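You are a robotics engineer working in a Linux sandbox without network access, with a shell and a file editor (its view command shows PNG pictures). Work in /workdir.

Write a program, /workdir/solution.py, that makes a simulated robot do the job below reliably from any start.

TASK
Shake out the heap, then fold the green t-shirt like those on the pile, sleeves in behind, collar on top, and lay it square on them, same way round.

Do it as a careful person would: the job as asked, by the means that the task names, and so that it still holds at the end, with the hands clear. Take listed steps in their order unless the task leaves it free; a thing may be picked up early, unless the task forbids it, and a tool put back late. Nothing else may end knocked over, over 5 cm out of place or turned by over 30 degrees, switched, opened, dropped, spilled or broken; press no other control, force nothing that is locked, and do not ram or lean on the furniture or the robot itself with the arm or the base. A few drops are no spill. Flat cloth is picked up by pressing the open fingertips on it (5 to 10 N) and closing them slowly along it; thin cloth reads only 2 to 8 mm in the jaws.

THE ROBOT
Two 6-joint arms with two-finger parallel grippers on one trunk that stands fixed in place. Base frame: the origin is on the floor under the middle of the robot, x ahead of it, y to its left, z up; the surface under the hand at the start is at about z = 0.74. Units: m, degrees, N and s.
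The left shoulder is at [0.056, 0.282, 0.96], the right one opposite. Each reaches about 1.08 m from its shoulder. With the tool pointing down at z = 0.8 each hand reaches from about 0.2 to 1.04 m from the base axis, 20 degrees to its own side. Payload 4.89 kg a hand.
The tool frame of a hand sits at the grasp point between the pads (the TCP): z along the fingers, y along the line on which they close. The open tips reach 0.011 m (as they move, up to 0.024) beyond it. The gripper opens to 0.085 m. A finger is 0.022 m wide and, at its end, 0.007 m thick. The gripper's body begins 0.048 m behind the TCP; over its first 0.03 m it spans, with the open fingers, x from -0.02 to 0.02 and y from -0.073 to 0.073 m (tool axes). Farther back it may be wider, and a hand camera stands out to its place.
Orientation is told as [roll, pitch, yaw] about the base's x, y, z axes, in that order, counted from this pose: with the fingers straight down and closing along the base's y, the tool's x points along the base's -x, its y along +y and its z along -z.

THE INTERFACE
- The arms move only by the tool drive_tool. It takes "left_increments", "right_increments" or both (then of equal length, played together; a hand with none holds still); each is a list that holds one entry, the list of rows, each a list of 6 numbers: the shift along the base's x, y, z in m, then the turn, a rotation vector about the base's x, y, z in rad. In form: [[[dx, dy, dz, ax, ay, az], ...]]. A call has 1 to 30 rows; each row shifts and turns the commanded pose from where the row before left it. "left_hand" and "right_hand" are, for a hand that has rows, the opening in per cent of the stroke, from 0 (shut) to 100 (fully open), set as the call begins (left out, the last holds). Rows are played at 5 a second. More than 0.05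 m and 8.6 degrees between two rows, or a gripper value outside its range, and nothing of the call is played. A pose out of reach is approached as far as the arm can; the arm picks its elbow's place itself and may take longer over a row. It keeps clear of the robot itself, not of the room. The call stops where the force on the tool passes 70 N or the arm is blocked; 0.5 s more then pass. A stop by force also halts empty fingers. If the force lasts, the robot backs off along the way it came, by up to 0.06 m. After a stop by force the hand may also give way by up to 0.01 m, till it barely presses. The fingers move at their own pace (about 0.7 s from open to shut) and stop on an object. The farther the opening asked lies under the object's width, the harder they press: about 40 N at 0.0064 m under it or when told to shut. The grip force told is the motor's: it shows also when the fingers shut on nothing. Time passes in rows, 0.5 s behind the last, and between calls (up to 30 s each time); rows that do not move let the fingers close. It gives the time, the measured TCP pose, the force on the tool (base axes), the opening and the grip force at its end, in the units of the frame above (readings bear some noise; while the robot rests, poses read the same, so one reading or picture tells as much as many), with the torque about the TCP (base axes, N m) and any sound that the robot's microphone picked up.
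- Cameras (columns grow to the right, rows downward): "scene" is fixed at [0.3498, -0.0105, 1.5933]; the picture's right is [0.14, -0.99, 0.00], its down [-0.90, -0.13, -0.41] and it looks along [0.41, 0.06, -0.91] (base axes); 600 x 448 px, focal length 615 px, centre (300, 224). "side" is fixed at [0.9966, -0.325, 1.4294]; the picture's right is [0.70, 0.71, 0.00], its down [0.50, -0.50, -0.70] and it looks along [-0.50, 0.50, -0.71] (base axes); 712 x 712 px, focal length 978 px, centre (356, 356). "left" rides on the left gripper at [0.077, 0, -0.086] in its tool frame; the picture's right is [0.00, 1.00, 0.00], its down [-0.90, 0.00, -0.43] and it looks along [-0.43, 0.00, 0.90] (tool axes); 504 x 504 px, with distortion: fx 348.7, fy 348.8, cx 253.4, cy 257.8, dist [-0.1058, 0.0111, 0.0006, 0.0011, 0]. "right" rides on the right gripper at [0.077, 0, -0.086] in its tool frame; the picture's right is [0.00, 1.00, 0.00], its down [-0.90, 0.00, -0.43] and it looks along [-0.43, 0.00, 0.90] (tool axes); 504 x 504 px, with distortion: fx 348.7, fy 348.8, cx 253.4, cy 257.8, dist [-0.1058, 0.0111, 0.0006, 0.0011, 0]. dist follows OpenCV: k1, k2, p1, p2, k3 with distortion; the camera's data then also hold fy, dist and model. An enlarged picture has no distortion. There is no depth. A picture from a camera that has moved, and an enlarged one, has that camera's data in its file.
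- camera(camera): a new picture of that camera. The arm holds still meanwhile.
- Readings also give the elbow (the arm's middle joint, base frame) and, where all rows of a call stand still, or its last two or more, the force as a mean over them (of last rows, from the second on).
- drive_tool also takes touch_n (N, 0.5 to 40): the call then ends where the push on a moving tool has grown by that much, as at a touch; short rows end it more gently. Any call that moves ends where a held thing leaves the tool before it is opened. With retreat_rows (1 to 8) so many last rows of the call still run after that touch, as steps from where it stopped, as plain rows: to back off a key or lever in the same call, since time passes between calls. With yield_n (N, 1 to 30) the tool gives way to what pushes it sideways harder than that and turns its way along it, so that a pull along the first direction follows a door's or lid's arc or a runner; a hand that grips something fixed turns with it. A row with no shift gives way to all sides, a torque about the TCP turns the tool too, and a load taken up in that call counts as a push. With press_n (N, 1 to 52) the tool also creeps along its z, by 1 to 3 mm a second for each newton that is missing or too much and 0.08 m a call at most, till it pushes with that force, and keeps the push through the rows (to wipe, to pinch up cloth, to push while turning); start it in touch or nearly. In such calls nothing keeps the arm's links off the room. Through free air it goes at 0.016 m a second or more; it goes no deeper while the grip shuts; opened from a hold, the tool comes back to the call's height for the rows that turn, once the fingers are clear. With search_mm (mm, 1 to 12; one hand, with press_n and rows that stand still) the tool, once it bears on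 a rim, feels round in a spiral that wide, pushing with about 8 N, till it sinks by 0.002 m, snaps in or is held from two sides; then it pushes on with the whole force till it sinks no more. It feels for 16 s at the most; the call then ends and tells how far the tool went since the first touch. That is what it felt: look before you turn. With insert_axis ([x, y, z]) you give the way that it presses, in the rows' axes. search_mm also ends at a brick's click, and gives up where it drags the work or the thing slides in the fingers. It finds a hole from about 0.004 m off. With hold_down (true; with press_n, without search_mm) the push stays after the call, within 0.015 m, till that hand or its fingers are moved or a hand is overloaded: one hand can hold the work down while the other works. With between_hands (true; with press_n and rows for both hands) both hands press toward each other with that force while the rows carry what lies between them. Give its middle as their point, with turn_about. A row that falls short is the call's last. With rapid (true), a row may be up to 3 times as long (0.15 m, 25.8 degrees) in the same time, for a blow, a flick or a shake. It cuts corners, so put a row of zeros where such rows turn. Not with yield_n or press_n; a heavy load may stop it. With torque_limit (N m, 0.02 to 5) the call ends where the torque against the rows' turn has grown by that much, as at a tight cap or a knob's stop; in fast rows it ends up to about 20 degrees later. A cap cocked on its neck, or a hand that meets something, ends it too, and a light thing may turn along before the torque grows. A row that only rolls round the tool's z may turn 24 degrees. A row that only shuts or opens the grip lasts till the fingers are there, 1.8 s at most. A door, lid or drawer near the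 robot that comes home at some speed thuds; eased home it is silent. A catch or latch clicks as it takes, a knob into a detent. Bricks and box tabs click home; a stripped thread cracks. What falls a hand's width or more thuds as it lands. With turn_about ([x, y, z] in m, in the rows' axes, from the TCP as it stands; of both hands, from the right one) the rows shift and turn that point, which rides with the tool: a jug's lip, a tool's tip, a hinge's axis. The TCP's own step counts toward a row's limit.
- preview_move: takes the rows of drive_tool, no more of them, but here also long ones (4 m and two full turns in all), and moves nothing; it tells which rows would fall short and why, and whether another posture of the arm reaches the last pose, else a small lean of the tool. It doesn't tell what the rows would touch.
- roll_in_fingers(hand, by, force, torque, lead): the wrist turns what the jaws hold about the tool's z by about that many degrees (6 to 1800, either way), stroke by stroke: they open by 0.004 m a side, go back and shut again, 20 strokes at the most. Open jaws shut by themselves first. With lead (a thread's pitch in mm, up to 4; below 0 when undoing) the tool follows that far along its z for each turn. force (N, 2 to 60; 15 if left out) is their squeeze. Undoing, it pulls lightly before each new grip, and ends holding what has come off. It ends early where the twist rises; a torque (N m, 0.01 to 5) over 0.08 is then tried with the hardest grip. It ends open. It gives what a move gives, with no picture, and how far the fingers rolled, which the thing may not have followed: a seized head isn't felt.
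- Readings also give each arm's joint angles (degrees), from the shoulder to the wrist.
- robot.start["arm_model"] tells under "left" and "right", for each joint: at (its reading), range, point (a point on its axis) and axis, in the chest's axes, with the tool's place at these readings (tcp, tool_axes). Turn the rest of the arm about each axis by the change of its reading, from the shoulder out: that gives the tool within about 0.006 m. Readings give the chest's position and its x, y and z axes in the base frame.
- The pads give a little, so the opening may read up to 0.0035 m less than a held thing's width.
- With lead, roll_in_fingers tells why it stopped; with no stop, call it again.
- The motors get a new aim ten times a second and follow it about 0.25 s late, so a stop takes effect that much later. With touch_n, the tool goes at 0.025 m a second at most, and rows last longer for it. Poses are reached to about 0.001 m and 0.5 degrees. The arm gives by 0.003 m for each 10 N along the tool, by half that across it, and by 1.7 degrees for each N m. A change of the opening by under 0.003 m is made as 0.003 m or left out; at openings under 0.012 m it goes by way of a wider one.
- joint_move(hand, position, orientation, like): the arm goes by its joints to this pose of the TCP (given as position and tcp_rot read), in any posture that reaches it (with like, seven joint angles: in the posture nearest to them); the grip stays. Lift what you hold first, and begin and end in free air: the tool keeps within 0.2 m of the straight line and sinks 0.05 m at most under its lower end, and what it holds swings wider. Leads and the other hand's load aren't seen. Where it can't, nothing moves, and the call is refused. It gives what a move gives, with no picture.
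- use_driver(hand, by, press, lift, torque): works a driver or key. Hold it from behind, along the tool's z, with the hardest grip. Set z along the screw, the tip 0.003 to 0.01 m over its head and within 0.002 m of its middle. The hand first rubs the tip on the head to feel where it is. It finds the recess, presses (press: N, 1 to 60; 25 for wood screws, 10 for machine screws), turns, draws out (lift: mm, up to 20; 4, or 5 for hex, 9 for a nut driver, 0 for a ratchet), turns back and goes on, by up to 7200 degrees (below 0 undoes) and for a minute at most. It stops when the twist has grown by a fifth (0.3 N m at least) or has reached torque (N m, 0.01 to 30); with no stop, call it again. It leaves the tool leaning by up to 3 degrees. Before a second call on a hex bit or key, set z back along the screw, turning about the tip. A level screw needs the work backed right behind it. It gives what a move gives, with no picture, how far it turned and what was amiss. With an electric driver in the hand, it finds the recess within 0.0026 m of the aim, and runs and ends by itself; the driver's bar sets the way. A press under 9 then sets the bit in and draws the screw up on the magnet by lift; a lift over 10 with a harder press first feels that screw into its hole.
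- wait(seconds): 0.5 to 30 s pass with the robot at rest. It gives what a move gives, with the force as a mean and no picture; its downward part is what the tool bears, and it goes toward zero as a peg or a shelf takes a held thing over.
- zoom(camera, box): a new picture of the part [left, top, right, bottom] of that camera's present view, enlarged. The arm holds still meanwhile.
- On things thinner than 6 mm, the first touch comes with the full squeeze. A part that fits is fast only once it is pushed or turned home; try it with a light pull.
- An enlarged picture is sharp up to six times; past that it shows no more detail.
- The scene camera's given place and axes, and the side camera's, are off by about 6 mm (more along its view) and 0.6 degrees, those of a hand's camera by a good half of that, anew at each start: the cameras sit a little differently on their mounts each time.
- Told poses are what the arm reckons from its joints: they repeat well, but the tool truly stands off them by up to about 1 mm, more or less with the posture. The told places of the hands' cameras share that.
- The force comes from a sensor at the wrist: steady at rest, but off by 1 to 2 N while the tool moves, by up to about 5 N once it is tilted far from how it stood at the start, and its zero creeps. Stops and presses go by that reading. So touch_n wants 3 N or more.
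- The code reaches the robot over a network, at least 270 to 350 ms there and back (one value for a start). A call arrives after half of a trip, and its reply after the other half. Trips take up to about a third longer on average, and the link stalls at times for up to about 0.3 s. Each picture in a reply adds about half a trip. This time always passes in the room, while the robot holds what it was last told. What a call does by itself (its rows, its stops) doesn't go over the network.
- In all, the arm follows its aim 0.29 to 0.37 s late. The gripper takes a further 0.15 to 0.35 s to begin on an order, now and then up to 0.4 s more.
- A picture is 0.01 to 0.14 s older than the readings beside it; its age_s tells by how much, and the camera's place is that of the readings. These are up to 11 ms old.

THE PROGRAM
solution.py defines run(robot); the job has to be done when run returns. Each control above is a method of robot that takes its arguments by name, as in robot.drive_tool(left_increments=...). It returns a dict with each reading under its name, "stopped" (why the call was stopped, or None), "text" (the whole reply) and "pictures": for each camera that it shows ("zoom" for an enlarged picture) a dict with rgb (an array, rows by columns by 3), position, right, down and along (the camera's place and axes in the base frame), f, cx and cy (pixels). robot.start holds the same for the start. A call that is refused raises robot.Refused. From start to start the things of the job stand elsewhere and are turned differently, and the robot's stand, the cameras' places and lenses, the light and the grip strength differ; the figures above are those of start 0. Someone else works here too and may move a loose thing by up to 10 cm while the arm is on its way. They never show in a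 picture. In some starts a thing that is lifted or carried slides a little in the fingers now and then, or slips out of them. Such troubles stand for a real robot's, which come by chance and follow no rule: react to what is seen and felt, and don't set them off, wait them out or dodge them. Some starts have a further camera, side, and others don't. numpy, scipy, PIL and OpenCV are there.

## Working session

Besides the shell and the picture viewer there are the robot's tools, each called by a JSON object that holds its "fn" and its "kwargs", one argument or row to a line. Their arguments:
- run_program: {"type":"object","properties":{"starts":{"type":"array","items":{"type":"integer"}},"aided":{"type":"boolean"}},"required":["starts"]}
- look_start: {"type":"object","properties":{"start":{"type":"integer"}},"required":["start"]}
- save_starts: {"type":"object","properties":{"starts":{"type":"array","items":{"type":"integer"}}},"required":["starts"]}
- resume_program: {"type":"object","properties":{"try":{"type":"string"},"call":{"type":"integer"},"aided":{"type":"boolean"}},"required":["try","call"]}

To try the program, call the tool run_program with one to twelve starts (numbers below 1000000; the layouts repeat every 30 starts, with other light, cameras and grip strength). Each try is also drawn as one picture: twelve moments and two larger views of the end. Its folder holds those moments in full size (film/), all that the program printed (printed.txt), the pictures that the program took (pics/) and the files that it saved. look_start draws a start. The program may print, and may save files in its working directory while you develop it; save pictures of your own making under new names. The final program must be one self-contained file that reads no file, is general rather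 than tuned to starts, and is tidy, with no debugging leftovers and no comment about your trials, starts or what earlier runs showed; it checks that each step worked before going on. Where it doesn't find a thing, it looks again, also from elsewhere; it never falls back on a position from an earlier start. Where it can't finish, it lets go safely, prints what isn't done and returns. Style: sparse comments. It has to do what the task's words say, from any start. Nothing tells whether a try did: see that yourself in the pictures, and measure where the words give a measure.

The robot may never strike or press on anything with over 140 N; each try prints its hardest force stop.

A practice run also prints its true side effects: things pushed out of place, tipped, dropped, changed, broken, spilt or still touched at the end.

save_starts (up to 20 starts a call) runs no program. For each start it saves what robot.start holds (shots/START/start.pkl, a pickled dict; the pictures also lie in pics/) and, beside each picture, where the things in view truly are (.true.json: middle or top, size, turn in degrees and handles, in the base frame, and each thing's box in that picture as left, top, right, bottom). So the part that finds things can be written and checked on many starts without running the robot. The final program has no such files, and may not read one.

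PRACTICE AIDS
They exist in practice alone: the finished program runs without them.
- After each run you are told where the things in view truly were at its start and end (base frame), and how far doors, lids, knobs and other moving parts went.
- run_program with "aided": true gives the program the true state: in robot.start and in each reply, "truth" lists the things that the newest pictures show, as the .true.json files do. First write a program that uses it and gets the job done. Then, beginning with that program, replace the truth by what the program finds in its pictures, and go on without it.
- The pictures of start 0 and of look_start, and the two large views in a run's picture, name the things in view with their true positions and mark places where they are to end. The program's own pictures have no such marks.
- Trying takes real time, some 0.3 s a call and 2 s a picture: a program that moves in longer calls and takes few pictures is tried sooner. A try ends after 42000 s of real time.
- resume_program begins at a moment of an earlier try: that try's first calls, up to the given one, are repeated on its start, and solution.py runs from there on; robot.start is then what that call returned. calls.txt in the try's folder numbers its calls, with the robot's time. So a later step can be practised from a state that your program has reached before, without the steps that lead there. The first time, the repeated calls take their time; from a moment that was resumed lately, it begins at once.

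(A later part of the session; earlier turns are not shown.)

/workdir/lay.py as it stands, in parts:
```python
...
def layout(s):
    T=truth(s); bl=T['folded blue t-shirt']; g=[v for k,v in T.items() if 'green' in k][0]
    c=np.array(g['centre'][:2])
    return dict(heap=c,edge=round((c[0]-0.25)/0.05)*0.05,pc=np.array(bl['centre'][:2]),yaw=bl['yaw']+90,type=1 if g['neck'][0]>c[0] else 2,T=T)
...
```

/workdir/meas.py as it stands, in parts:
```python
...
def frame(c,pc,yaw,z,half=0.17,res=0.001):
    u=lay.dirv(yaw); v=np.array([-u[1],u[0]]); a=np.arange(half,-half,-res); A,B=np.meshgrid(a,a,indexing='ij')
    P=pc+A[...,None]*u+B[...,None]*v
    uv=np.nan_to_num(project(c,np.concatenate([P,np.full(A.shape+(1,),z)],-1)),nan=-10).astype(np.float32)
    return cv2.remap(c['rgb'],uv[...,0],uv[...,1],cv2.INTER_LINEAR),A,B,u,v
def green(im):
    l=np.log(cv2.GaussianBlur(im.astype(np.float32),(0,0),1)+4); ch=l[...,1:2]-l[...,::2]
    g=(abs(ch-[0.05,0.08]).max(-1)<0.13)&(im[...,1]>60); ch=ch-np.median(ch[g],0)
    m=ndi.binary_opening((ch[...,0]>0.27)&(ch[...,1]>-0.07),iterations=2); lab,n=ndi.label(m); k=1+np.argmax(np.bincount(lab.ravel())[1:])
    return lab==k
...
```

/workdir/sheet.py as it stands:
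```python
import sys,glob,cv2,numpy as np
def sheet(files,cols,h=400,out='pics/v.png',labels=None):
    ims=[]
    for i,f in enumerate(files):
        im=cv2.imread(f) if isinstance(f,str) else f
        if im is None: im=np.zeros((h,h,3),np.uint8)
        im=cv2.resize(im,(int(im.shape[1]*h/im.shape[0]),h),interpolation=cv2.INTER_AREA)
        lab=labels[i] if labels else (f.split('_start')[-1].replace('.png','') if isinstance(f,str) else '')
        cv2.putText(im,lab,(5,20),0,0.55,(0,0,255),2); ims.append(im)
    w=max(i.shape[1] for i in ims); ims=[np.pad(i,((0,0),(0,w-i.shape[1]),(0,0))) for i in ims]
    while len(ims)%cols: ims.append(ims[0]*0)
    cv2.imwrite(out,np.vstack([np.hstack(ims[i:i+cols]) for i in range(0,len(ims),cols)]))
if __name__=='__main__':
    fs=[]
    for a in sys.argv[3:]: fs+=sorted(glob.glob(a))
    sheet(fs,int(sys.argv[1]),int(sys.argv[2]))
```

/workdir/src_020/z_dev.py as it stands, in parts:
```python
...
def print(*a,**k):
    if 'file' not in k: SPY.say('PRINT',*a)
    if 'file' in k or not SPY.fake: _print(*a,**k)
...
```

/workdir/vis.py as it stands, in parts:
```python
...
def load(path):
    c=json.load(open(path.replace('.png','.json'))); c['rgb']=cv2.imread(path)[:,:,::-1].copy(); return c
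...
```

{"fn": "run_program", "kwargs": {
  "starts": [120,121,125,127,128,130,134,137,139,142,146,147]
}}

```text
start 120: the program ran to its end; ended at 214 s after 94 calls; force stops 0; side effects: none; picture: runs/020_start120/film.png
truly, at the start (base frame, m): green t-shirt middle [0.703, 0.079, 0.772], its own corners (two of the hem, then the upper outer ends) [[0.624, 0.075, 0.741], [0.696, 0.084, 0.741], [0.752, -0.019, 0.741], [0.648, 0.156, 0.741]], the middle of its top edge [0.787, 0.057, 0.745], 21% lying open; folded blue t-shirt middle [0.612, -0.264, 0.779], turned -78.0 degrees; folded yellow t-shirt middle [0.622, -0.252, 0.758], turned -81.0 degrees; linen board middle [0.616, -0.258, 0.744], turned -79.0 degrees
truly, at the end (base frame, m): green t-shirt middle [0.603, -0.262, 0.804], its own corners (two of the hem, then the upper outer ends) [[0.699, -0.197, 0.805], [0.729, -0.276, 0.804], [0.639, -0.279, 0.804], [0.613, -0.248, 0.804]], the middle of its top edge [0.701, -0.244, 0.8], 25% lying open; folded blue t-shirt middle [0.612, -0.264, 0.779], turned -78.0 degrees; folded yellow t-shirt middle [0.622, -0.252, 0.758], turned -81.0 degrees; linen board middle [0.616, -0.258, 0.744], turned -79.0 degrees
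Done: the shirt lies folded on the pile.

start 121: the program ran to its end; ended at 207 s after 94 calls; force stops 0; side effects: none; picture: runs/020_start121/film.png
truly, at the start (base frame, m): green t-shirt middle [0.853, 0.179, 0.772], its own corners (two of the hem, then the upper outer ends) [[0.774, 0.175, 0.741], [0.846, 0.184, 0.741], [0.902, 0.081, 0.741], [0.798, 0.256, 0.741]], the middle of its top edge [0.937, 0.157, 0.745], 21% lying open; folded blue t-shirt middle [0.764, -0.21, 0.779], turned -98.0 degrees; folded yellow t-shirt middle [0.774, -0.213, 0.758], turned -100.0 degrees; linen board middle [0.77, -0.206, 0.744], turned -99.0 degrees
truly, at the end (base frame, m): green t-shirt middle [0.759, -0.213, 0.804], its own corners (two of the hem, then the upper outer ends) [[0.866, -0.183, 0.801], [0.861, -0.252, 0.803], [0.801, -0.221, 0.799], [0.798, -0.21, 0.803]], the middle of its top edge [0.861, -0.227, 0.802], 25% lying open; folded blue t-shirt middle [0.764, -0.21, 0.779], turned -98.0 degrees; folded yellow t-shirt middle [0.774, -0.213, 0.758], turned -100.0 degrees; linen board middle [0.77, -0.206, 0.744], turned -99.0 degrees
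Done: the shirt lies folded on the pile.

start 125: the program ran to its end; ended at 161 s after 76 calls; force stops 0; side effects: none; picture: runs/020_start125/film.png
truly, at the start (base frame, m): green t-shirt middle [0.447, 0.011, 0.772], its own corners (two of the hem, then the upper outer ends) [[0.526, 0.015, 0.741], [0.454, 0.006, 0.741], [0.398, 0.109, 0.741], [0.502, -0.066, 0.741]], the middle of its top edge [0.363, 0.033, 0.745], 20% lying open; folded blue t-shirt middle [0.364, -0.366, 0.779], turned -81.0 degrees; folded yellow t-shirt middle [0.375, -0.355, 0.758], turned -83.0 degrees; linen board middle [0.368, -0.361, 0.744], turned -82.0 degrees
truly, at the end (base frame, m): green t-shirt middle [0.36, -0.368, 0.807], its own corners (two of the hem, then the upper outer ends) [[0.436, -0.325, 0.796], [0.458, -0.388, 0.801], [0.407, -0.381, 0.798], [0.396, -0.349, 0.8]], the middle of its top edge [0.465, -0.345, 0.791], 25% lying open; folded blue t-shirt middle [0.364, -0.366, 0.779], turned -81.0 degrees; folded yellow t-shirt middle [0.375, -0.355, 0.758], turned -83.0 degrees; linen board middle [0.368, -0.361, 0.744], turned -82.0 degrees
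Done: the shirt lies folded on the pile.

start 127: the program ran to its end; ended at 171 s after 79 calls; force stops 0; side effects: none; picture: runs/020_start127/film.png
truly, at the start (base frame, m): green t-shirt middle [0.697, 0.061, 0.772], its own corners (two of the hem, then the upper outer ends) [[0.776, 0.065, 0.741], [0.704, 0.056, 0.741], [0.648, 0.159, 0.741], [0.752, -0.016, 0.741]], the middle of its top edge [0.613, 0.083, 0.745], 20% lying open; folded blue t-shirt middle [0.596, -0.333, 0.779], turned -85.0 degrees; folded yellow t-shirt middle [0.608, -0.326, 0.758], turned -88.0 degrees; linen board middle [0.601, -0.328, 0.744], turned -87.0 degrees
truly, at the end (base frame, m): green t-shirt middle [0.59, -0.336, 0.805], its own corners (two of the hem, then the upper outer ends) [[0.693, -0.306, 0.794], [0.694, -0.359, 0.797], [0.629, -0.36, 0.812], [0.624, -0.339, 0.802]], the middle of its top edge [0.695, -0.329, 0.803], 24% lying open; folded blue t-shirt middle [0.596, -0.333, 0.779], turned -85.0 degrees; folded yellow t-shirt middle [0.608, -0.326, 0.758], turned -88.0 degrees; linen board middle [0.601, -0.328, 0.744], turned -87.0 degrees
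Done: the shirt lies folded on the pile.

start 128: the program ran to its end; ended at 211 s after 96 calls; force stops 0; side effects: none; picture: runs/020_start128/film.png
truly, at the start (base frame, m): green t-shirt middle [0.803, -0.021, 0.772], its own corners (two of the hem, then the upper outer ends) [[0.724, -0.025, 0.741], [0.796, -0.016, 0.741], [0.852, -0.119, 0.741], [0.748, 0.056, 0.741]], the middle of its top edge [0.887, -0.043, 0.745], 21% lying open; folded blue t-shirt middle [0.712, -0.389, 0.779], turned -76.0 degrees; folded yellow t-shirt middle [0.722, -0.377, 0.758], turned -78.0 degrees; linen board middle [0.716, -0.383, 0.744], turned -77.0 degrees
truly, at the end (base frame, m): green t-shirt middle [0.706, -0.39, 0.806], its own corners (two of the hem, then the upper outer ends) [[0.797, -0.319, 0.794], [0.812, -0.384, 0.8], [0.764, -0.391, 0.812], [0.757, -0.368, 0.804]], the middle of its top edge [0.798, -0.372, 0.799], 24% lying open; folded blue t-shirt middle [0.712, -0.389, 0.779], turned -76.0 degrees; folded yellow t-shirt middle [0.722, -0.377, 0.758], turned -78.0 degrees; linen board middle [0.716, -0.383, 0.744], turned -77.0 degrees
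Done: the shirt lies folded on the pile.

start 130: the program ran to its end; ended at 274 s after 122 calls; force stops 0; side effects: none; picture: runs/020_start130/film.png
truly, at the start (base frame, m): green t-shirt middle [0.753, 0.079, 0.772], its own corners (two of the hem, then the upper outer ends) [[0.674, 0.075, 0.741], [0.746, 0.084, 0.741], [0.802, -0.019, 0.741], [0.698, 0.156, 0.741]], the middle of its top edge [0.837, 0.057, 0.745], 21% lying open; folded blue t-shirt middle [0.715, -0.335, 0.779], turned -89.0 degrees; folded yellow t-shirt middle [0.725, -0.331, 0.758], turned -91.0 degrees; linen board middle [0.72, -0.33, 0.744], turned -90.0 degrees
truly, at the end (base frame, m): green t-shirt middle [0.71, -0.325, 0.807], its own corners (two of the hem, then the upper outer ends) [[0.826, -0.277, 0.8], [0.79, -0.356, 0.809], [0.766, -0.35, 0.808], [0.755, -0.329, 0.805]], the middle of its top edge [0.807, -0.312, 0.798], 26% lying open; folded blue t-shirt middle [0.715, -0.335, 0.779], turned -89.0 degrees; folded yellow t-shirt middle [0.725, -0.331, 0.758], turned -91.0 degrees; linen board middle [0.72, -0.33, 0.744], turned -90.0 degrees
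Trying again: the cloth slipped out of the fingers
Done: the shirt lies folded on the pile.

start 134: the program ran to its end; ended at 172 s after 82 calls; force stops 0; side effects: none; picture: runs/020_start134/film.png
truly, at the start (base frame, m): green t-shirt middle [0.697, 0.061, 0.772], its own corners (two of the hem, then the upper outer ends) [[0.776, 0.066, 0.741], [0.704, 0.057, 0.741], [0.648, 0.159, 0.741], [0.752, -0.016, 0.741]], the middle of its top edge [0.613, 0.083, 0.745], 20% lying open; folded blue t-shirt middle [0.62, -0.33, 0.779], turned -104.0 degrees; folded yellow t-shirt middle [0.63, -0.33, 0.758], turned -107.0 degrees; linen board middle [0.626, -0.327, 0.744], turned -105.0 degrees
truly, at the end (base frame, m): green t-shirt middle [0.607, -0.328, 0.809], its own corners (two of the hem, then the upper outer ends) [[0.725, -0.291, 0.799], [0.703, -0.41, 0.806], [0.65, -0.366, 0.795], [0.642, -0.341, 0.797]], the middle of its top edge [0.708, -0.34, 0.801], 24% lying open; folded blue t-shirt middle [0.62, -0.33, 0.779], turned -104.0 degrees; folded yellow t-shirt middle [0.63, -0.33, 0.758], turned -107.0 degrees; linen board middle [0.626, -0.327, 0.744], turned -105.0 degrees
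Done: the shirt lies folded on the pile.

start 137: the program ran to its end; ended at 209 s after 92 calls; force stops 0; side effects: none; picture: runs/020_start137/film.png
truly, at the start (base frame, m): green t-shirt middle [0.803, 0.08, 0.772], its own corners (two of the hem, then the upper outer ends) [[0.724, 0.075, 0.741], [0.796, 0.084, 0.741], [0.852, -0.019, 0.741], [0.748, 0.156, 0.741]], the middle of its top edge [0.887, 0.057, 0.745], 21% lying open; folded blue t-shirt middle [0.694, -0.305, 0.779], turned -85.0 degrees; folded yellow t-shirt middle [0.706, -0.298, 0.758], turned -88.0 degrees; linen board middle [0.699, -0.3, 0.744], turned -86.0 degrees
truly, at the end (base frame, m): green t-shirt middle [0.688, -0.3, 0.804], its own corners (two of the hem, then the upper outer ends) [[0.793, -0.249, 0.799], [0.807, -0.341, 0.802], [0.728, -0.32, 0.806], [0.746, -0.297, 0.797]], the middle of its top edge [0.786, -0.287, 0.807], 25% lying open; folded blue t-shirt middle [0.694, -0.305, 0.779], turned -85.0 degrees; folded yellow t-shirt middle [0.706, -0.298, 0.758], turned -88.0 degrees; linen board middle [0.699, -0.3, 0.744], turned -86.0 degrees
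Done: the shirt lies folded on the pile.

start 139: the program ran to its end; ended at 174 s after 81 calls; force stops 0; side effects: none; picture: runs/020_start139/film.png
truly, at the start (base frame, m): green t-shirt middle [0.447, 0.011, 0.772], its own corners (two of the hem, then the upper outer ends) [[0.526, 0.015, 0.741], [0.454, 0.006, 0.741], [0.398, 0.109, 0.741], [0.502, -0.066, 0.741]], the middle of its top edge [0.363, 0.033, 0.745], 20% lying open; folded blue t-shirt middle [0.368, -0.368, 0.779], turned -87.0 degrees; folded yellow t-shirt middle [0.379, -0.362, 0.758], turned -90.0 degrees; linen board middle [0.373, -0.363, 0.744], turned -89.0 degrees
truly, at the end (base frame, m): green t-shirt middle [0.359, -0.37, 0.804], its own corners (two of the hem, then the upper outer ends) [[0.449, -0.317, 0.799], [0.447, -0.405, 0.81], [0.409, -0.394, 0.803], [0.427, -0.381, 0.799]], the middle of its top edge [0.462, -0.369, 0.791], 26% lying open; folded blue t-shirt middle [0.362, -0.379, 0.779], turned -93.0 degrees; folded yellow t-shirt middle [0.377, -0.367, 0.758], turned -92.0 degrees; linen board middle [0.373, -0.363, 0.744], turned -89.0 degrees
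Done: the shirt lies folded on the pile.

start 142: the program ran to its end; ended at 189 s after 85 calls; force stops 0; side effects: none; picture: runs/020_start142/film.png
truly, at the start (base frame, m): green t-shirt middle [0.753, 0.129, 0.772], its own corners (two of the hem, then the upper outer ends) [[0.674, 0.125, 0.741], [0.746, 0.134, 0.741], [0.802, 0.031, 0.741], [0.698, 0.206, 0.741]], the middle of its top edge [0.837, 0.107, 0.745], 21% lying open; folded blue t-shirt middle [0.665, -0.262, 0.779], turned -95.0 degrees; folded yellow t-shirt middle [0.675, -0.264, 0.758], turned -98.0 degrees; linen board middle [0.671, -0.258, 0.744], turned -96.0 degrees
truly, at the end (base frame, m): green t-shirt middle [0.653, -0.265, 0.808], its own corners (two of the hem, then the upper outer ends) [[0.759, -0.242, 0.794], [0.744, -0.292, 0.799], [0.685, -0.297, 0.811], [0.706, -0.27, 0.81]], the middle of its top edge [0.751, -0.282, 0.794], 24% lying open; folded blue t-shirt middle [0.665, -0.262, 0.779], turned -95.0 degrees; folded yellow t-shirt middle [0.675, -0.264, 0.758], turned -98.0 degrees; linen board middle [0.671, -0.258, 0.744], turned -96.0 degrees
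Done: the shirt lies folded on the pile.

start 146: the program ran to its end; ended at 471 s after 215 calls; force stops 0; side effects: none; picture: runs/020_start146/film.png
truly, at the start (base frame, m): green t-shirt middle [0.447, 0.011, 0.772], its own corners (two of the hem, then the upper outer ends) [[0.526, 0.016, 0.741], [0.454, 0.007, 0.741], [0.398, 0.109, 0.741], [0.502, -0.066, 0.741]], the middle of its top edge [0.363, 0.033, 0.745], 20% lying open; folded blue t-shirt middle [0.415, -0.385, 0.779], turned -89.0 degrees; folded yellow t-shirt middle [0.425, -0.38, 0.758], turned -91.0 degrees; linen board middle [0.42, -0.38, 0.744], turned -90.0 degrees
truly, at the end (base frame, m): green t-shirt middle [0.41, -0.385, 0.806], its own corners (two of the hem, then the upper outer ends) [[0.514, -0.366, 0.798], [0.512, -0.419, 0.803], [0.45, -0.414, 0.81], [0.462, -0.39, 0.804]], the middle of its top edge [0.517, -0.375, 0.799], 25% lying open; folded blue t-shirt middle [0.415, -0.385, 0.779], turned -89.0 degrees; folded yellow t-shirt middle [0.425, -0.38, 0.758], turned -91.0 degrees; linen board middle [0.42, -0.38, 0.744], turned -90.0 degrees
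Folding it anew: the shirt is creased
Trying again: stopped in row 5 (right hand): the held thing left the tool; the commanded pose is now the measured one
Done: the shirt lies folded on the pile.

start 147: the program ran to its end; ended at 166 s after 79 calls; force stops 0; side effects: none; picture: runs/020_start147/film.png
truly, at the start (base frame, m): green t-shirt middle [0.697, 0.061, 0.772], its own corners (two of the hem, then the upper outer ends) [[0.776, 0.065, 0.741], [0.704, 0.056, 0.741], [0.648, 0.159, 0.741], [0.752, -0.016, 0.741]], the middle of its top edge [0.613, 0.083, 0.745], 20% lying open; folded blue t-shirt middle [0.665, -0.335, 0.779], turned -89.0 degrees; folded yellow t-shirt middle [0.675, -0.331, 0.758], turned -91.0 degrees; linen board middle [0.67, -0.33, 0.744], turned -90.0 degrees
truly, at the end (base frame, m): green t-shirt middle [0.661, -0.335, 0.805], its own corners (two of the hem, then the upper outer ends) [[0.77, -0.295, 0.798], [0.766, -0.356, 0.807], [0.708, -0.361, 0.806], [0.688, -0.338, 0.804]], the middle of its top edge [0.757, -0.334, 0.801], 25% lying open; folded blue t-shirt middle [0.665, -0.335, 0.779], turned -89.0 degrees; folded yellow t-shirt middle [0.675, -0.331, 0.758], turned -91.0 degrees; linen board middle [0.67, -0.33, 0.744], turned -90.0 degrees
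Done: the shirt lies folded on the pile.
```

```bash
cd /workdir && ls runs/020_start146/pics | tr '\n' ' ' && cat runs/020_start146/pics/$(ls runs/020_start146/pics | grep json | tail -1) && echo && head -c 1500 runs/020_start146/calls.txt && cat lay.py
```

```text
000_left.json 000_left.png 000_right.json 000_right.png 000_scene.json 000_scene.png 000_side.json 000_side.png 002_right.json 002_right.png 004_right.json 004_right.png 007_right.json 007_right.png 009_right.json 009_right.png 012_left.json 012_left.png 014_left.json 014_left.png 017_left.json 017_left.png 018_right.json 018_right.png 032_left.json 032_left.png 034_left.json 034_left.png 035_right.json 035_right.png 046_left.json 046_left.png 049_left.json 049_left.png 050_right.json 050_right.png 059_left.json 059_left.png 062_left.json 062_left.png 063_right.json 063_right.png 072_left.json 072_left.png 074_right.json 074_right.png 077_right.json 077_right.png 080_right.json 080_right.png 086_left.json 086_left.png 087_right.json 087_right.png 101_right.json 101_right.png 108_right.json 108_right.png 110_left.json 110_left.png 112_right.json 112_right.png 124_left.json 124_left.png 126_left.json 126_left.png 128_right.json 128_right.png 139_left.json 139_left.png 141_left.json 141_left.png 142_right.json 142_right.png 154_left.json 154_left.png 156_left.json 156_left.png 157_right.json 157_right.png 169_left.json 169_left.png 171_left.json 171_left.png 173_left.json 173_left.png 174_right.json 174_right.png 185_left.json 185_left.png 188_left.json 188_left.png 189_right.json 189_right.png 200_left.json 200_left.png 202_left.json 202_left.png 203_right.json 203_right.png 212_left.json 212_left.png 214_left.json 214_left.png 215_right.json 215_right.png 223_left.json 223_left.png 225_left.json 225_left.png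 226_right.json 226_right.png 234_left.json 234_left.png 236_right.json 236_right.png 238_right.json 238_right.png 240_right.json 240_right.png 246_left.json 246_left.png 247_right.json 247_right.png 255_right.json 255_right.png {"position": [0.3824, -0.3859, 1.2283], "right": [-0.0022, 1.0, 0.0062], "down": [0.9518, 0.0002, 0.3065], "along": [0.3065, 0.0066, -0.9518], "f": 348.7, "cx": 253.4, "cy": 257.8, "fy": 348.8, "dist": [-0.1058, 0.0111, 0.0006, 0.0011, 0], "model": "radial", "age_s": 0.035}
1 1.8 s drive_tool
2 2.1 s camera
3 4.8 s drive_tool
4 5.2 s camera
5 7.0 s drive_tool
6 7.3 s camera
7 8.9 s drive_tool
8 9.3 s camera
9 11.8 s drive_tool
10 12.2 s camera
11 14.3 s drive_tool
12 14.6 s camera
13 18.3 s drive_tool
14 18.6 s camera
15 19.2 s camera
16 21.4 s drive_tool
17 23.1 s drive_tool
18 24.9 s drive_tool
19 27.7 s drive_tool
20 34.7 s drive_tool
21 39.1 s drive_tool
22 42.2 s drive_tool
23 44.4 s drive_tool
24 47.2 s drive_tool
25 47.6 s camera
26 50.3 s drive_tool
27 50.6 s camera
28 51.2 s camera
29 53.3 s drive_tool
30 54.9 s drive_tool
31 57.6 s drive_tool
32 61.7 s drive_tool
33 65.3 s drive_tool
34 69.0 s drive_tool
35 70.8 s drive_tool
36 71.2 s camera
37 75.0 s drive_tool
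38 75.3 s camera
39 75.9 s camera
40 78.1 s drive_tool
41 79.7 s drive_tool
42 85.8 s drive_tool
43 89.4 s drive_tool
44 91.4 s drive_tool
45 94.0 s drive_tool
46 94.3 s camera
47 97.2 s drive_tool
48 97.5 s camera
49 98.1 s camera
50 100.2 s drive_tool
51 101.8 s drive_tool
52 107.8 s drive_tool
53 111.5 s drive_tool
54 113.9 s drive_tool
55 116.4 s drive_tool
56 116.8 s camera
57 119.6 s drive_tool
58 120.0 s camera
59 122.6 s drive_tool
60 123.0 s camera
61 126.9 s drive_tool
62 127.3 s camera
63 129.3 s drive_tool
64 132.7 s drive_tool
65 134.2 s drive_tool
66 136.8 s drive_tool
67 137.1 s camera
68 137.8 s camera
69 139.9 s drive_tool
70 141.6 s drive_tool
71 147.6 s drive_tool
72 150.2 s drive_tool
73 151.8 s drive_tool
74 156.5 s drive_tool
75 160.9 s drive_tool
76 164.6import pickle,json,glob,numpy as np
def truth(s):
    T={}
    for f in glob.glob(f'shots/{s}/pics/*.true.json'):
        j=json.load(open(f)); j=j if isinstance(j,list) else j.get('things',j)
        for x in j: T[x['name']]=x
    return T
def dirv(a): return np.array([np.cos(np.radians(a)),np.sin(np.radians(a))])
def layout(s):
    T=truth(s); bl=T['folded blue t-shirt']; g=[v for k,v in T.items() if 'green' in k][0]
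    c=np.array(g['centre'][:2])
    return dict(heap=c,edge=round((c[0]-0.25)/0.05)*0.05,pc=np.array(bl['centre'][:2]),yaw=bl['yaw']+90,type=1 if g['neck'][0]>c[0] else 2,T=T)
if __name__=='__main__':
    L=[]
    for s in range(30):
        l=layout(s); u=dirv(l['yaw']); v=np.array([-u[1],u[0]]); B=np.array([0.06,0.42])
        d=lambda a,b:np.linalg.norm(l['pc']+a*u+b*v-B)
        L.append((d(-0.105,0.08),s,l['type'],l['edge'],l['heap'][1],l['pc'].round(3),(l['yaw']+180)%360-180,d(0,0.08),d(0.105,0.08)))
    for x in sorted(L,key=lambda x:x[0]): print('near %.3f start %2d type %d edge %.2f heapy %.2f pile %s yaw %5.1f mid %.3f far %.3f'%x)
```

```bash
cd /workdir && cat > measf.py <<'EOF'
"""measf.py RUN [start:x,y,turn ...]: last picture of unaided tries in the true pile's frame"""
import sys,glob,cv2,numpy as np
from vis import *
from sheet import sheet
import lay
from meas import frame,green
moved={int(a.split(':')[0]):eval(a.split(':')[1]) for a in sys.argv[2:]}
ims,labels=[],[]
for d in sorted(glob.glob(f'runs/{sys.argv[1]}_start*'),key=lambda d:int(d.split('start')[1])):
    no=int(d.split('start')[1]); f=sorted(glob.glob(d+'/pics/*_right.png'),key=lambda f:int(f.rsplit('/',1)[1].split('_')[0]))[-1]
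    L=lay.layout(no%30); pc,yaw=L['pc'],L['yaw']
    if no in moved: pc,yaw=np.array(moved[no][:2]),moved[no][2]+90
    im,A,B,u,v=frame(load(f),pc,yaw,0.808); m=green(im); a,b=A[m],B[m]
    rows=np.arange(-0.07,0.085,0.005); sides=np.array([(B[m&(abs(A-k)<.003)].max(),-B[m&(abs(A-k)<.003)].min()) for k in rows])
    print('%3d far %+.0f near %+.0f left %+.0f right %+.0f | L %.0f W %.0f | bulge %s'%(no,1e3*(a.max()-.1145),1e3*(-a.min()-.1145),1e3*(b.max()-.0945),1e3*(-b.min()-.0945),1e3*np.ptp(a),1e3*np.ptp(b),(1e3*(sides.max(0)-np.median(sides,0))).round()))
    im=im[:,:,::-1].copy(); px=lambda a,b:(int((0.17-b)*1000),int((0.17-a)*1000))
    cv2.rectangle(im,px(.1145,.0945),px(-.1145,-.0945),(0,0,255),1); ims.append(im[20:-20,20:-20].copy()); labels.append(str(no))
sheet(ims,4,380,labels=labels)
EOF
OMP_NUM_THREADS=1 python3 measf.py 020 139:0.362,-0.379,-93
```

```text
120 far -4 near -10 left -14 right -1 | L 215 W 174 | bulge [3. 3.]
121 far -2 near -3 left -8 right -3 | L 224 W 178 | bulge [6. 2.]
125 far +1 near -16 left -4 right -5 | L 214 W 180 | bulge [7. 3.]
127 far -11 near -0 left -6 right -9 | L 218 W 174 | bulge [2. 7.]
128 far -17 near -1 left +4 right -9 | L 211 W 184 | bulge [7. 4.]
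130 far -9 near -4 left +9 right -7 | L 216 W 191 | bulge [8. 2.]
134 far -10 near -5 left -2 right -6 | L 214 W 181 | bulge [10.  2.]
137 far -10 near -3 left -5 right -9 | L 216 W 175 | bulge [4. 4.]
139 far -3 near -2 left +12 right -9 | L 224 W 192 | bulge [6. 4.]
142 far -15 near +1 left -17 right -1 | L 215 W 171 | bulge [3. 3.]
146 far +5 near -18 left +0 right -12 | L 216 W 177 | bulge [7. 2.]
147 far +0 near -13 left -2 right -6 | L 216 W 181 | bulge [5. 4.]
```

View /workdir/pics/v.png

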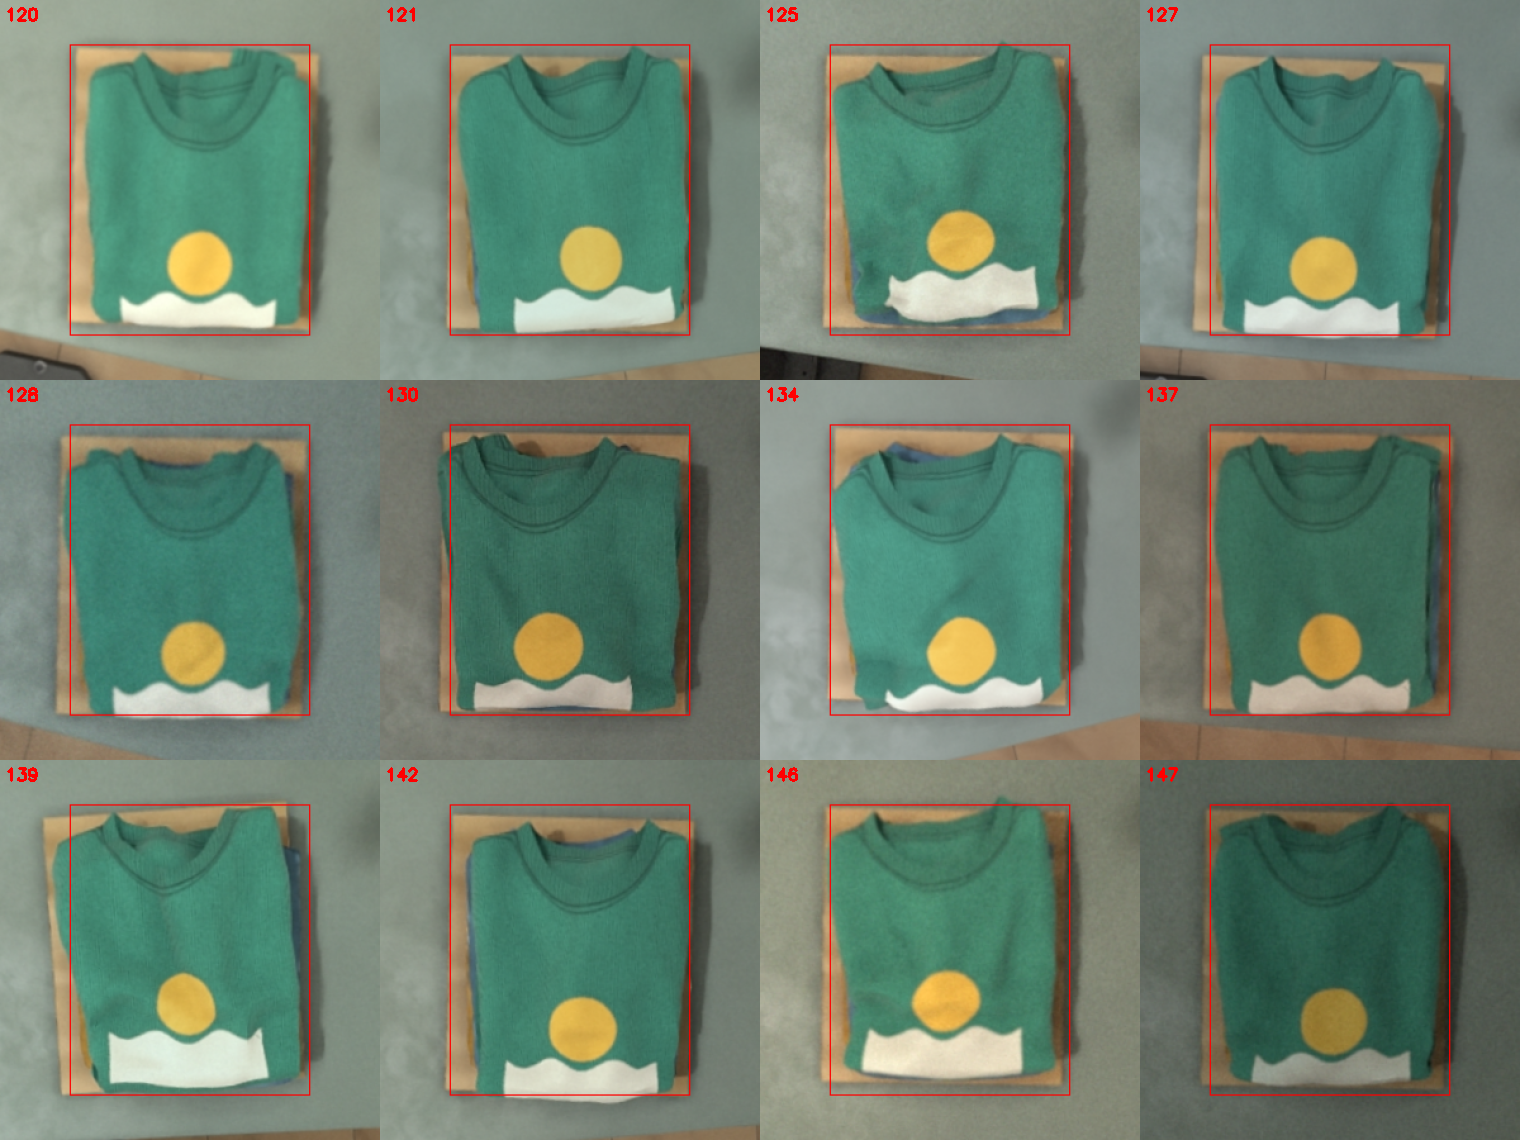

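```bash
cd /workdir && ls runs/020_start139/pics | grep png | tr '\n' ' '; echo; ls runs/020_start130/pics | grep png | tr '\n' ' '; echo; python3 sheet.py 5 310 'runs/020_start146/pics/072_left.png' 'runs/020_start146/pics/101_right.png' 'runs/020_start146/pics/108_right.png' 'runs/020_start146/pics/11[02]_*.png' 'runs/020_start146/pics/12[46]_left.png' 'runs/020_start146/pics/139_left.png' 'runs/020_start146/pics/154_left.png' 'runs/020_start146/pics/1[67][91]_left.png' 'runs/020_start146/pics/185_left.png' 'runs/020_start146/pics/200_left.png' 'runs/020_start146/pics/212_left.png' 'runs/020_start146/pics/223_left.png'  'runs/020_start146/pics/234_left.png'
```

```text
000_left.png 000_right.png 000_scene.png 000_side.png 002_right.png 004_right.png 007_right.png 009_right.png 012_left.png 014_left.png 017_left.png 018_right.png 032_left.png 034_left.png 035_right.png 046_left.png 049_left.png 050_right.png 059_left.png 062_left.png 063_right.png 072_left.png 074_right.png 077_right.png 079_right.png 086_left.png 087_right.png 097_right.png 103_right.png 
000_left.png 000_right.png 000_scene.png 000_side.png 002_right.png 004_right.png 007_right.png 009_left.png 012_left.png 014_left.png 015_right.png 030_left.png 032_left.png 033_right.png 048_left.png 050_left.png 051_right.png 065_left.png 068_left.png 070_left.png 071_right.png 085_left.png 087_left.png 089_left.png 090_right.png 100_left.png 102_left.png 103_right.png 112_left.png 114_left.png 115_right.png 124_left.png 126_right.png 128_right.png 131_right.png 136_left.png 137_right.png 147_right.png 153_right.png 
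```

View /workdir/pics/v.png

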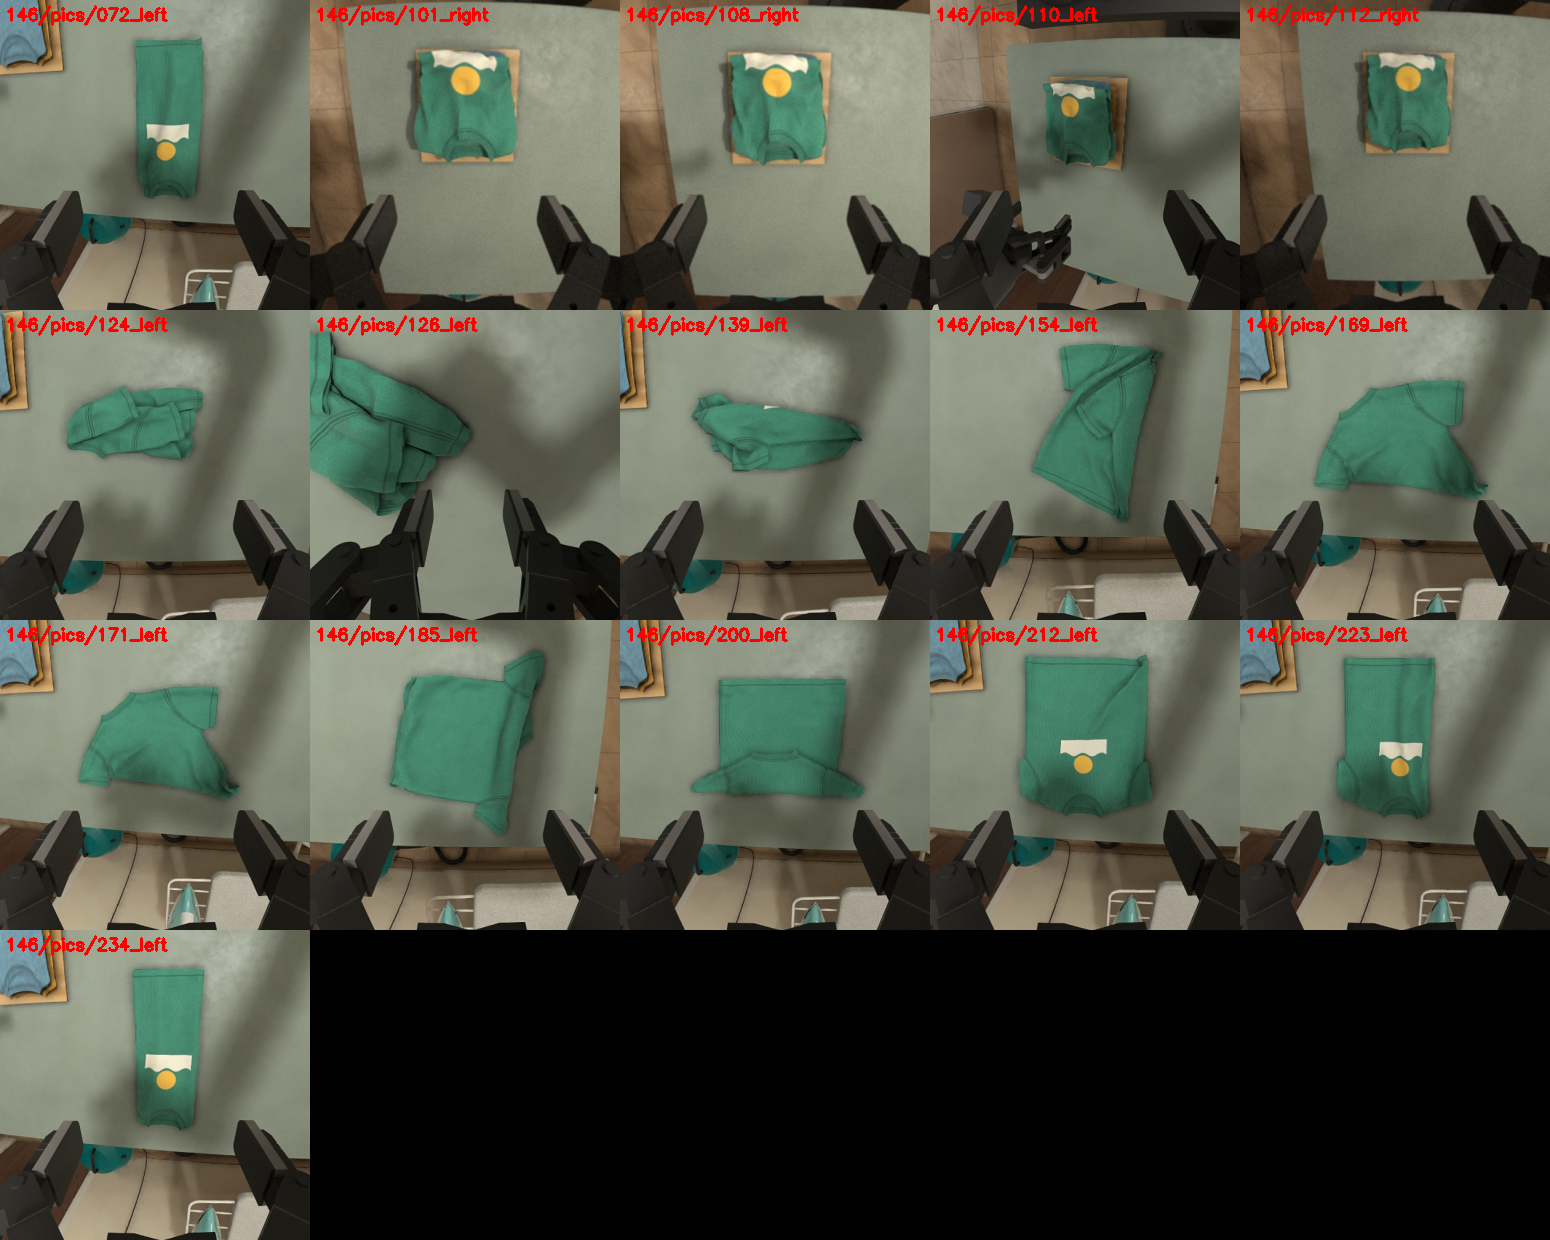

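```bash
cd /workdir && python3 - <<'EOF'
import cv2,numpy as np,glob
from vis import *
from sheet import sheet
import lay
from meas import frame
ims,lab=[],[]
for no,tags in ((139,('074','097','103')),(146,('101','108')),(130,('147','153'))):
    L=lay.layout(no%30)
    for t in tags:
        im=frame(load(f'runs/020_start{no}/pics/{t}_right.png'),L['pc'],L['yaw'],0.808 if t!='074' else 0.785)[0][:,:,::-1].copy()
        cv2.rectangle(im,(int(170-94.5),int(170-114.5)),(int(170+94.5),int(170+114.5)),(0,0,255),1); ims.append(im); lab.append(f'{no}/{t}')
for t in ('030_left','048_left','050_left','051_right','065_left','068_left','085_left','100_left'):
    ims.append(cv2.imread(f'runs/020_start130/pics/{t}.png')); lab.append('130/'+t)
sheet(ims,5,310,labels=lab)
EOF
sed -n 66,90p runs/020_start139/calls.txt | tr '\n' ';'; echo;  sed -n 66,90p runs/020_start146/calls.txt | tr '\n' ';'; echo; sed -n 36,60p runs/020_start130/calls.txt | tr '\n' ';'
```

```text
66 139.2 s drive_tool;67 139.5 s camera;68 140.1 s camera;69 142.1 s drive_tool;70 143.7 s drive_tool;71 149.7 s drive_tool;72 154.1 s drive_tool;73 157.2 s drive_tool;74 159.4 s drive_tool;75 161.9 s drive_tool;76 162.2 s camera;77 165.9 s drive_tool;78 168.5 s drive_tool;79 171.4 s drive_tool;80 173.8 s drive_tool;81 174.1 s camera;
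66 136.8 s drive_tool;67 137.1 s camera;68 137.8 s camera;69 139.9 s drive_tool;70 141.6 s drive_tool;71 147.6 s drive_tool;72 150.2 s drive_tool;73 151.8 s drive_tool;74 156.5 s drive_tool;75 160.9 s drive_tool;76 164.6 s drive_tool;77 166.9 s drive_tool;78 169.3 s drive_tool;79 169.6 s camera;80 172.5 s drive_tool;81 175.1 s drive_tool;82 178.0 s drive_tool;83 180.5 s drive_tool;84 180.8 s camera;85 184.3 s drive_tool;86 184.7 s camera;87 187.2 s drive_tool;88 187.5 s camera;89 191.1 s drive_tool;90 193.0 s drive_tool;
36 83.5 s camera;37 86.4 s drive_tool;38 86.7 s camera;39 87.2 s camera;40 90.3 s drive_tool;41 91.8 s drive_tool;42 94.9 s drive_tool;43 97.2 s drive_tool;44 99.2 s drive_tool;45 103.8 s drive_tool;46 106.9 s drive_tool;47 109.9 s drive_tool;48 113.3 s drive_tool;49 113.6 s camera;50 116.0 s drive_tool;51 116.4 s camera;52 119.4 s drive_tool;53 119.7 s camera;54 120.2 s camera;55 122.4 s drive_tool;56 124.0 s drive_tool;57 129.9 s drive_tool;58 133.3 s drive_tool;59 135.3 s drive_tool;60 138.9 s drive_tool;
```

View /workdir/pics/v.png

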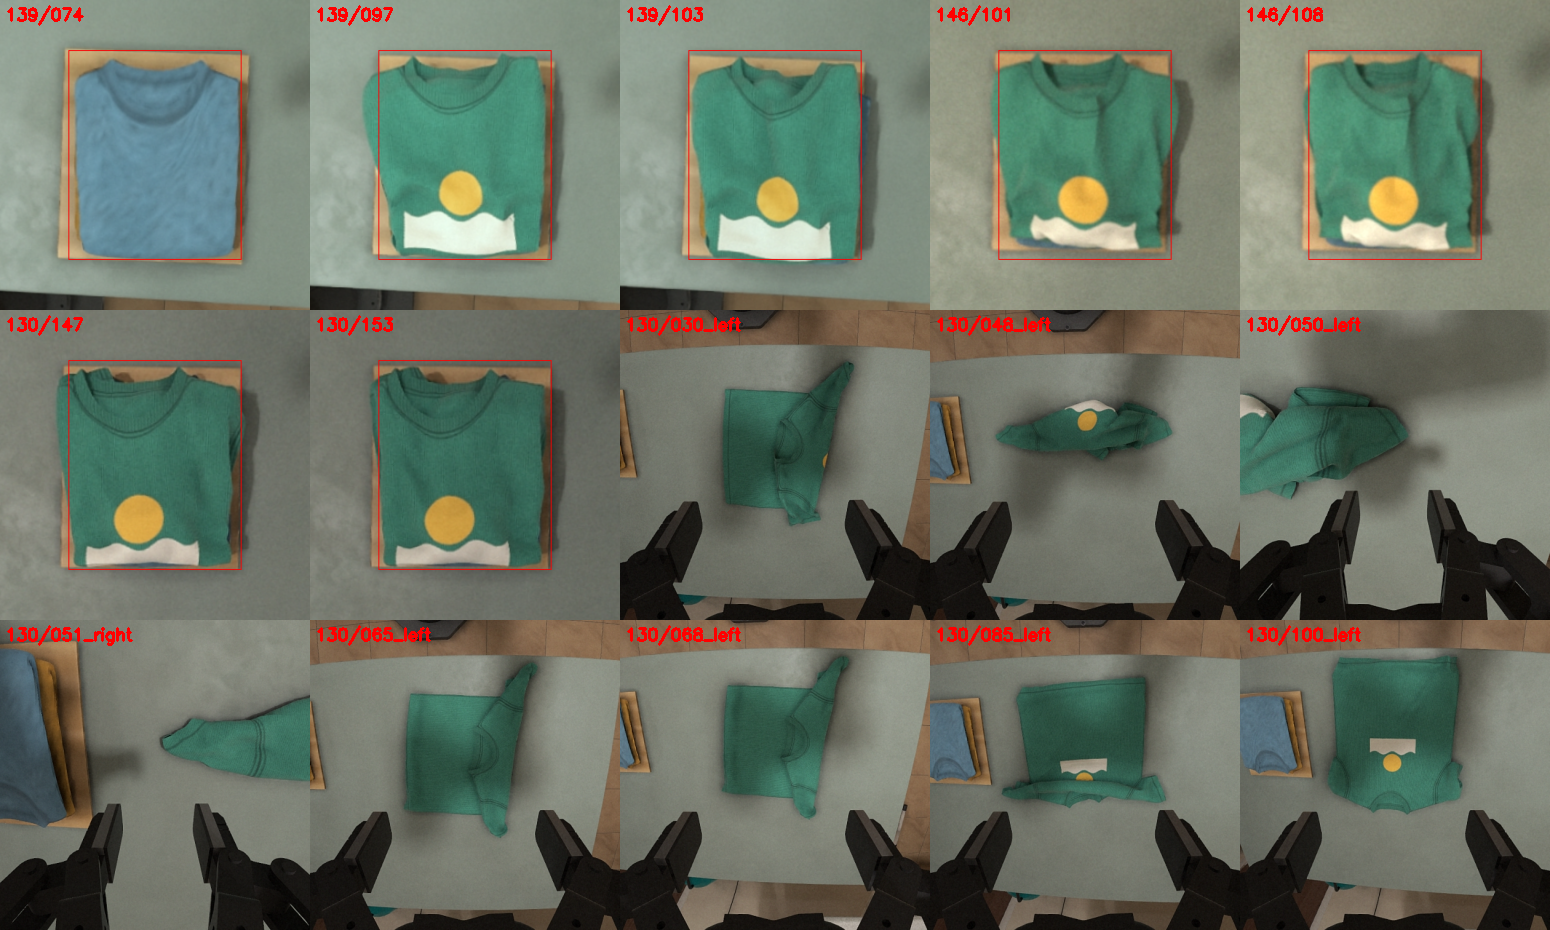

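```bash
cd /workdir && cat > t17.py <<'EOF'
import glob,pickle,numpy as np,sys,re
for d in sorted(sum([glob.glob('runs/%s_*'%g) for g in sys.argv[1:]],[])):
    T=[]
    for f in sorted(glob.glob(d+'/c*.pkl')):
        b=[t for t in pickle.load(open(f,'rb')).get('truth') or [] if 'blue' in t['name']]
        if b: T.append((f.rsplit('/',1)[1][:-4],np.array(b[0]['centre'][:2]),b[0]['yaw'],b[0].get('top_z')))
    mv=[(T[i][0],round(1e3*np.linalg.norm(T[i][1]-T[i-1][1])),T[i][2]-T[i-1][2]) for i in range(1,len(T)) if np.linalg.norm(T[i][1]-T[i-1][1])>0.0012]
    L=open(d+'/log.txt').read().split('\n'); pats=[l for l in L if '.pat ' in l or ' pat ' in l][1::3]
    top=[l for l in L if l.startswith('pile')]
    print(d[5:],int(d.split('start')[1])%30,mv,top[0].split('top')[1][:7] if top else '',T[0][3])
    for p in pats: print('      ',p[p.index('|'):][:170])
EOF
python3 t17.py 014 015 016
```

```text
Traceback (most recent call last):
  File "/workdir/t17.py", line 10, in <module>
    print(d[5:],int(d.split('start')[1])%30,mv,top[0].split('top')[1][:7] if top else '',T[0][3])
                                               ~~~~~~~~~~~~~~~~~~~^^^
IndexError: list index out of range
```

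```bash
cd /workdir && sed -i "s/top\[0\].split('top')\[1\]\[:7\] if top else ''/top[0].split('top')[-1][:7] if top else ''/" t17.py && python3 t17.py 014 015 016
```

```text
014_start11 11 [] pile [  None
014_start13 13 [('c27_top2_right', 6, -1.0)] pile [  None
014_start15 15 [] pile [  None
014_start18 18 [('c26_top2_right', 8, 2.0)] pile [  None
014_start23 23 [('c27_top2_right', 6, 0.0)] pile [  None
014_start24 24 [] pile [  None
014_start25 25 [] pile [  None
014_start26 26 [('c28_top2_right', 5, 1.0)] pile [  None
014_start27 27 [] pile [  None
014_start29 29 [('c25_top2_right', 5, 1.0)] pile [  None
014_start4 4 [] pile [  None
014_start5 5 [('c27_top2_right', 2, 0.0)] pile [  None
015_start31 1 []  0.7920 None
       | [0.807, -0.129, 0.8, -1, -15, -95] F[-0.5, 0.4, -0.4] op63.5 | [0.787, -0.296, 0.798, 1, 8, 84] F[0.0, 0.8, 0.6] op63.3 
015_start33 3 []  0.7925 None
       | [0.845, -0.15, 0.801, 3, -25, -84] F[-0.1, 0.2, -1.2] op62.7 | [0.852, -0.316, 0.798, 0, 8, 93] F[0.5, -0.6, 0.1] op63.4 
015_start35 5 []  0.8007 None
       | [0.383, -0.279, 0.809, 3, -21, -82] F[-0.9, -0.8, -0.4] op63.2 | [0.412, -0.442, 0.807, -2, 8, 101] F[-0.9, -1.1, 0.5] op63.2 
015_start38 8 []  0.7919 None
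       | [0.722, -0.3, 0.8, 6, -20, -73] F[-0.3, 0.5, 0.0] op63.5 | [0.767, -0.462, 0.798, -2, 8, 106] F[-0.8, 0.3, 0.8] op63.2 
015_start40 10 []  0.7932 None
       | [0.747, -0.251, 0.802, 1, -20, -86] F[-0.1, -0.8, -0.6] op63.1 | [0.752, -0.417, 0.799, 0, 8, 92] F[0.3, 0.0, 0.5] op63.1 
015_start42 12 []  0.8085 None
       | [0.713, -0.249, 0.815, 0, -13, -89] F[-0.4, -0.2, -0.1] op63.7 | [0.716, -0.416, 0.814, 0, 8, 91] F[-0.8, -0.2, 0.2] op63.2 
015_start44 14 []  0.7974 None
015_start49 19 []  0.8018 None
015_start50 20 []  0.7928 None
       | [0.774, -0.205, 0.801, -2, -21, -95] F[0.1, -0.7, -1.1] op63.6 | [0.752, -0.369, 0.799, 1, 8, 83] F[0.2, -0.3, 0.6] op63.1 
015_start52 22 []  0.7983 None
015_start53 23 []  0.7946 None
       | [0.747, -0.298, 0.805, 3, -30, -84] F[-1.1, -1.1, 1.0] op63.6 | [0.754, -0.464, 0.8, 0, 8, 93] F[0.6, -0.5, 0.1] op63.1 
015_start54 24 []  0.7984 None
016_start60 0 []  0.7843 None
016_start62 2 []  0.7842 None
       | [0.625, -0.301, 0.791, 3, -8, -70] F[1.0, 0.6, 0.8] op63.1 | [0.679, -0.46, 0.789, -3, 7, 109] F[1.8, -0.7, 0.3] op63.1 
016_start64 4 []  0.7854 None
       | [0.681, -0.246, 0.791, 1, -10, -84] F[-0.4, 0.4, 0.4] op63.6 | [0.696, -0.411, 0.791, -1, 8, 95] F[0.7, -0.7, -0.2] op63.3 
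016_start66 6 []  0.7830 None
       | [0.426, -0.303, 0.788, -2, -10, -100] F[0.3, 0.0, 0.2] op63.2 | [0.4, -0.468, 0.789, 1, 8, 81] F[-0.2, -1.1, 0.1] op63.2 
016_start67 7 []  0.7826 None
       | [0.626, -0.248, 0.788, 1, -8, -84] F[0.5, 1.3, -0.3] op63.7 | [0.644, -0.414, 0.788, -1, 8, 96] F[-0.4, -0.6, 0.1] op63.3 
016_start69 9 []  0.7851 None
       | [0.618, -0.197, 0.79, 2, -8, -75] F[0.4, 0.6, 0.3] op63.5 | [0.662, -0.357, 0.79, -2, 8, 106] F[-0.8, -1.2, -0.5] op63.3 
016_start71 11 []  0.7854 None
       | [0.777, -0.053, 0.792, 1, -8, -84] F[-0.2, 0.3, 0.8] op63.2 | [0.793, -0.218, 0.791, -1, 8, 96] F[0.0, -0.6, 0.0] op63.2 
016_start73 13 []  None s None
016_start76 16 []  0.7846 None
       | [0.769, -0.072, 0.791, 1, -8, -81] F[-0.6, 0.8, -0.3] op62.8 | [0.797, -0.236, 0.79, -1, 8, 99] F[0.5, -0.1, 0.5] op63.3 
016_start77 17 []  0.7852 None
       | [0.72, -0.218, 0.792, 1, -9, -84] F[-0.2, 1.1, 1.0] op63.7 | [0.737, -0.383, 0.792, -1, 8, 96] F[-0.2, -0.3, 0.6] op63.2 
016_start78 18 []  None s None
016_start81 21 []  0.7855 None
```

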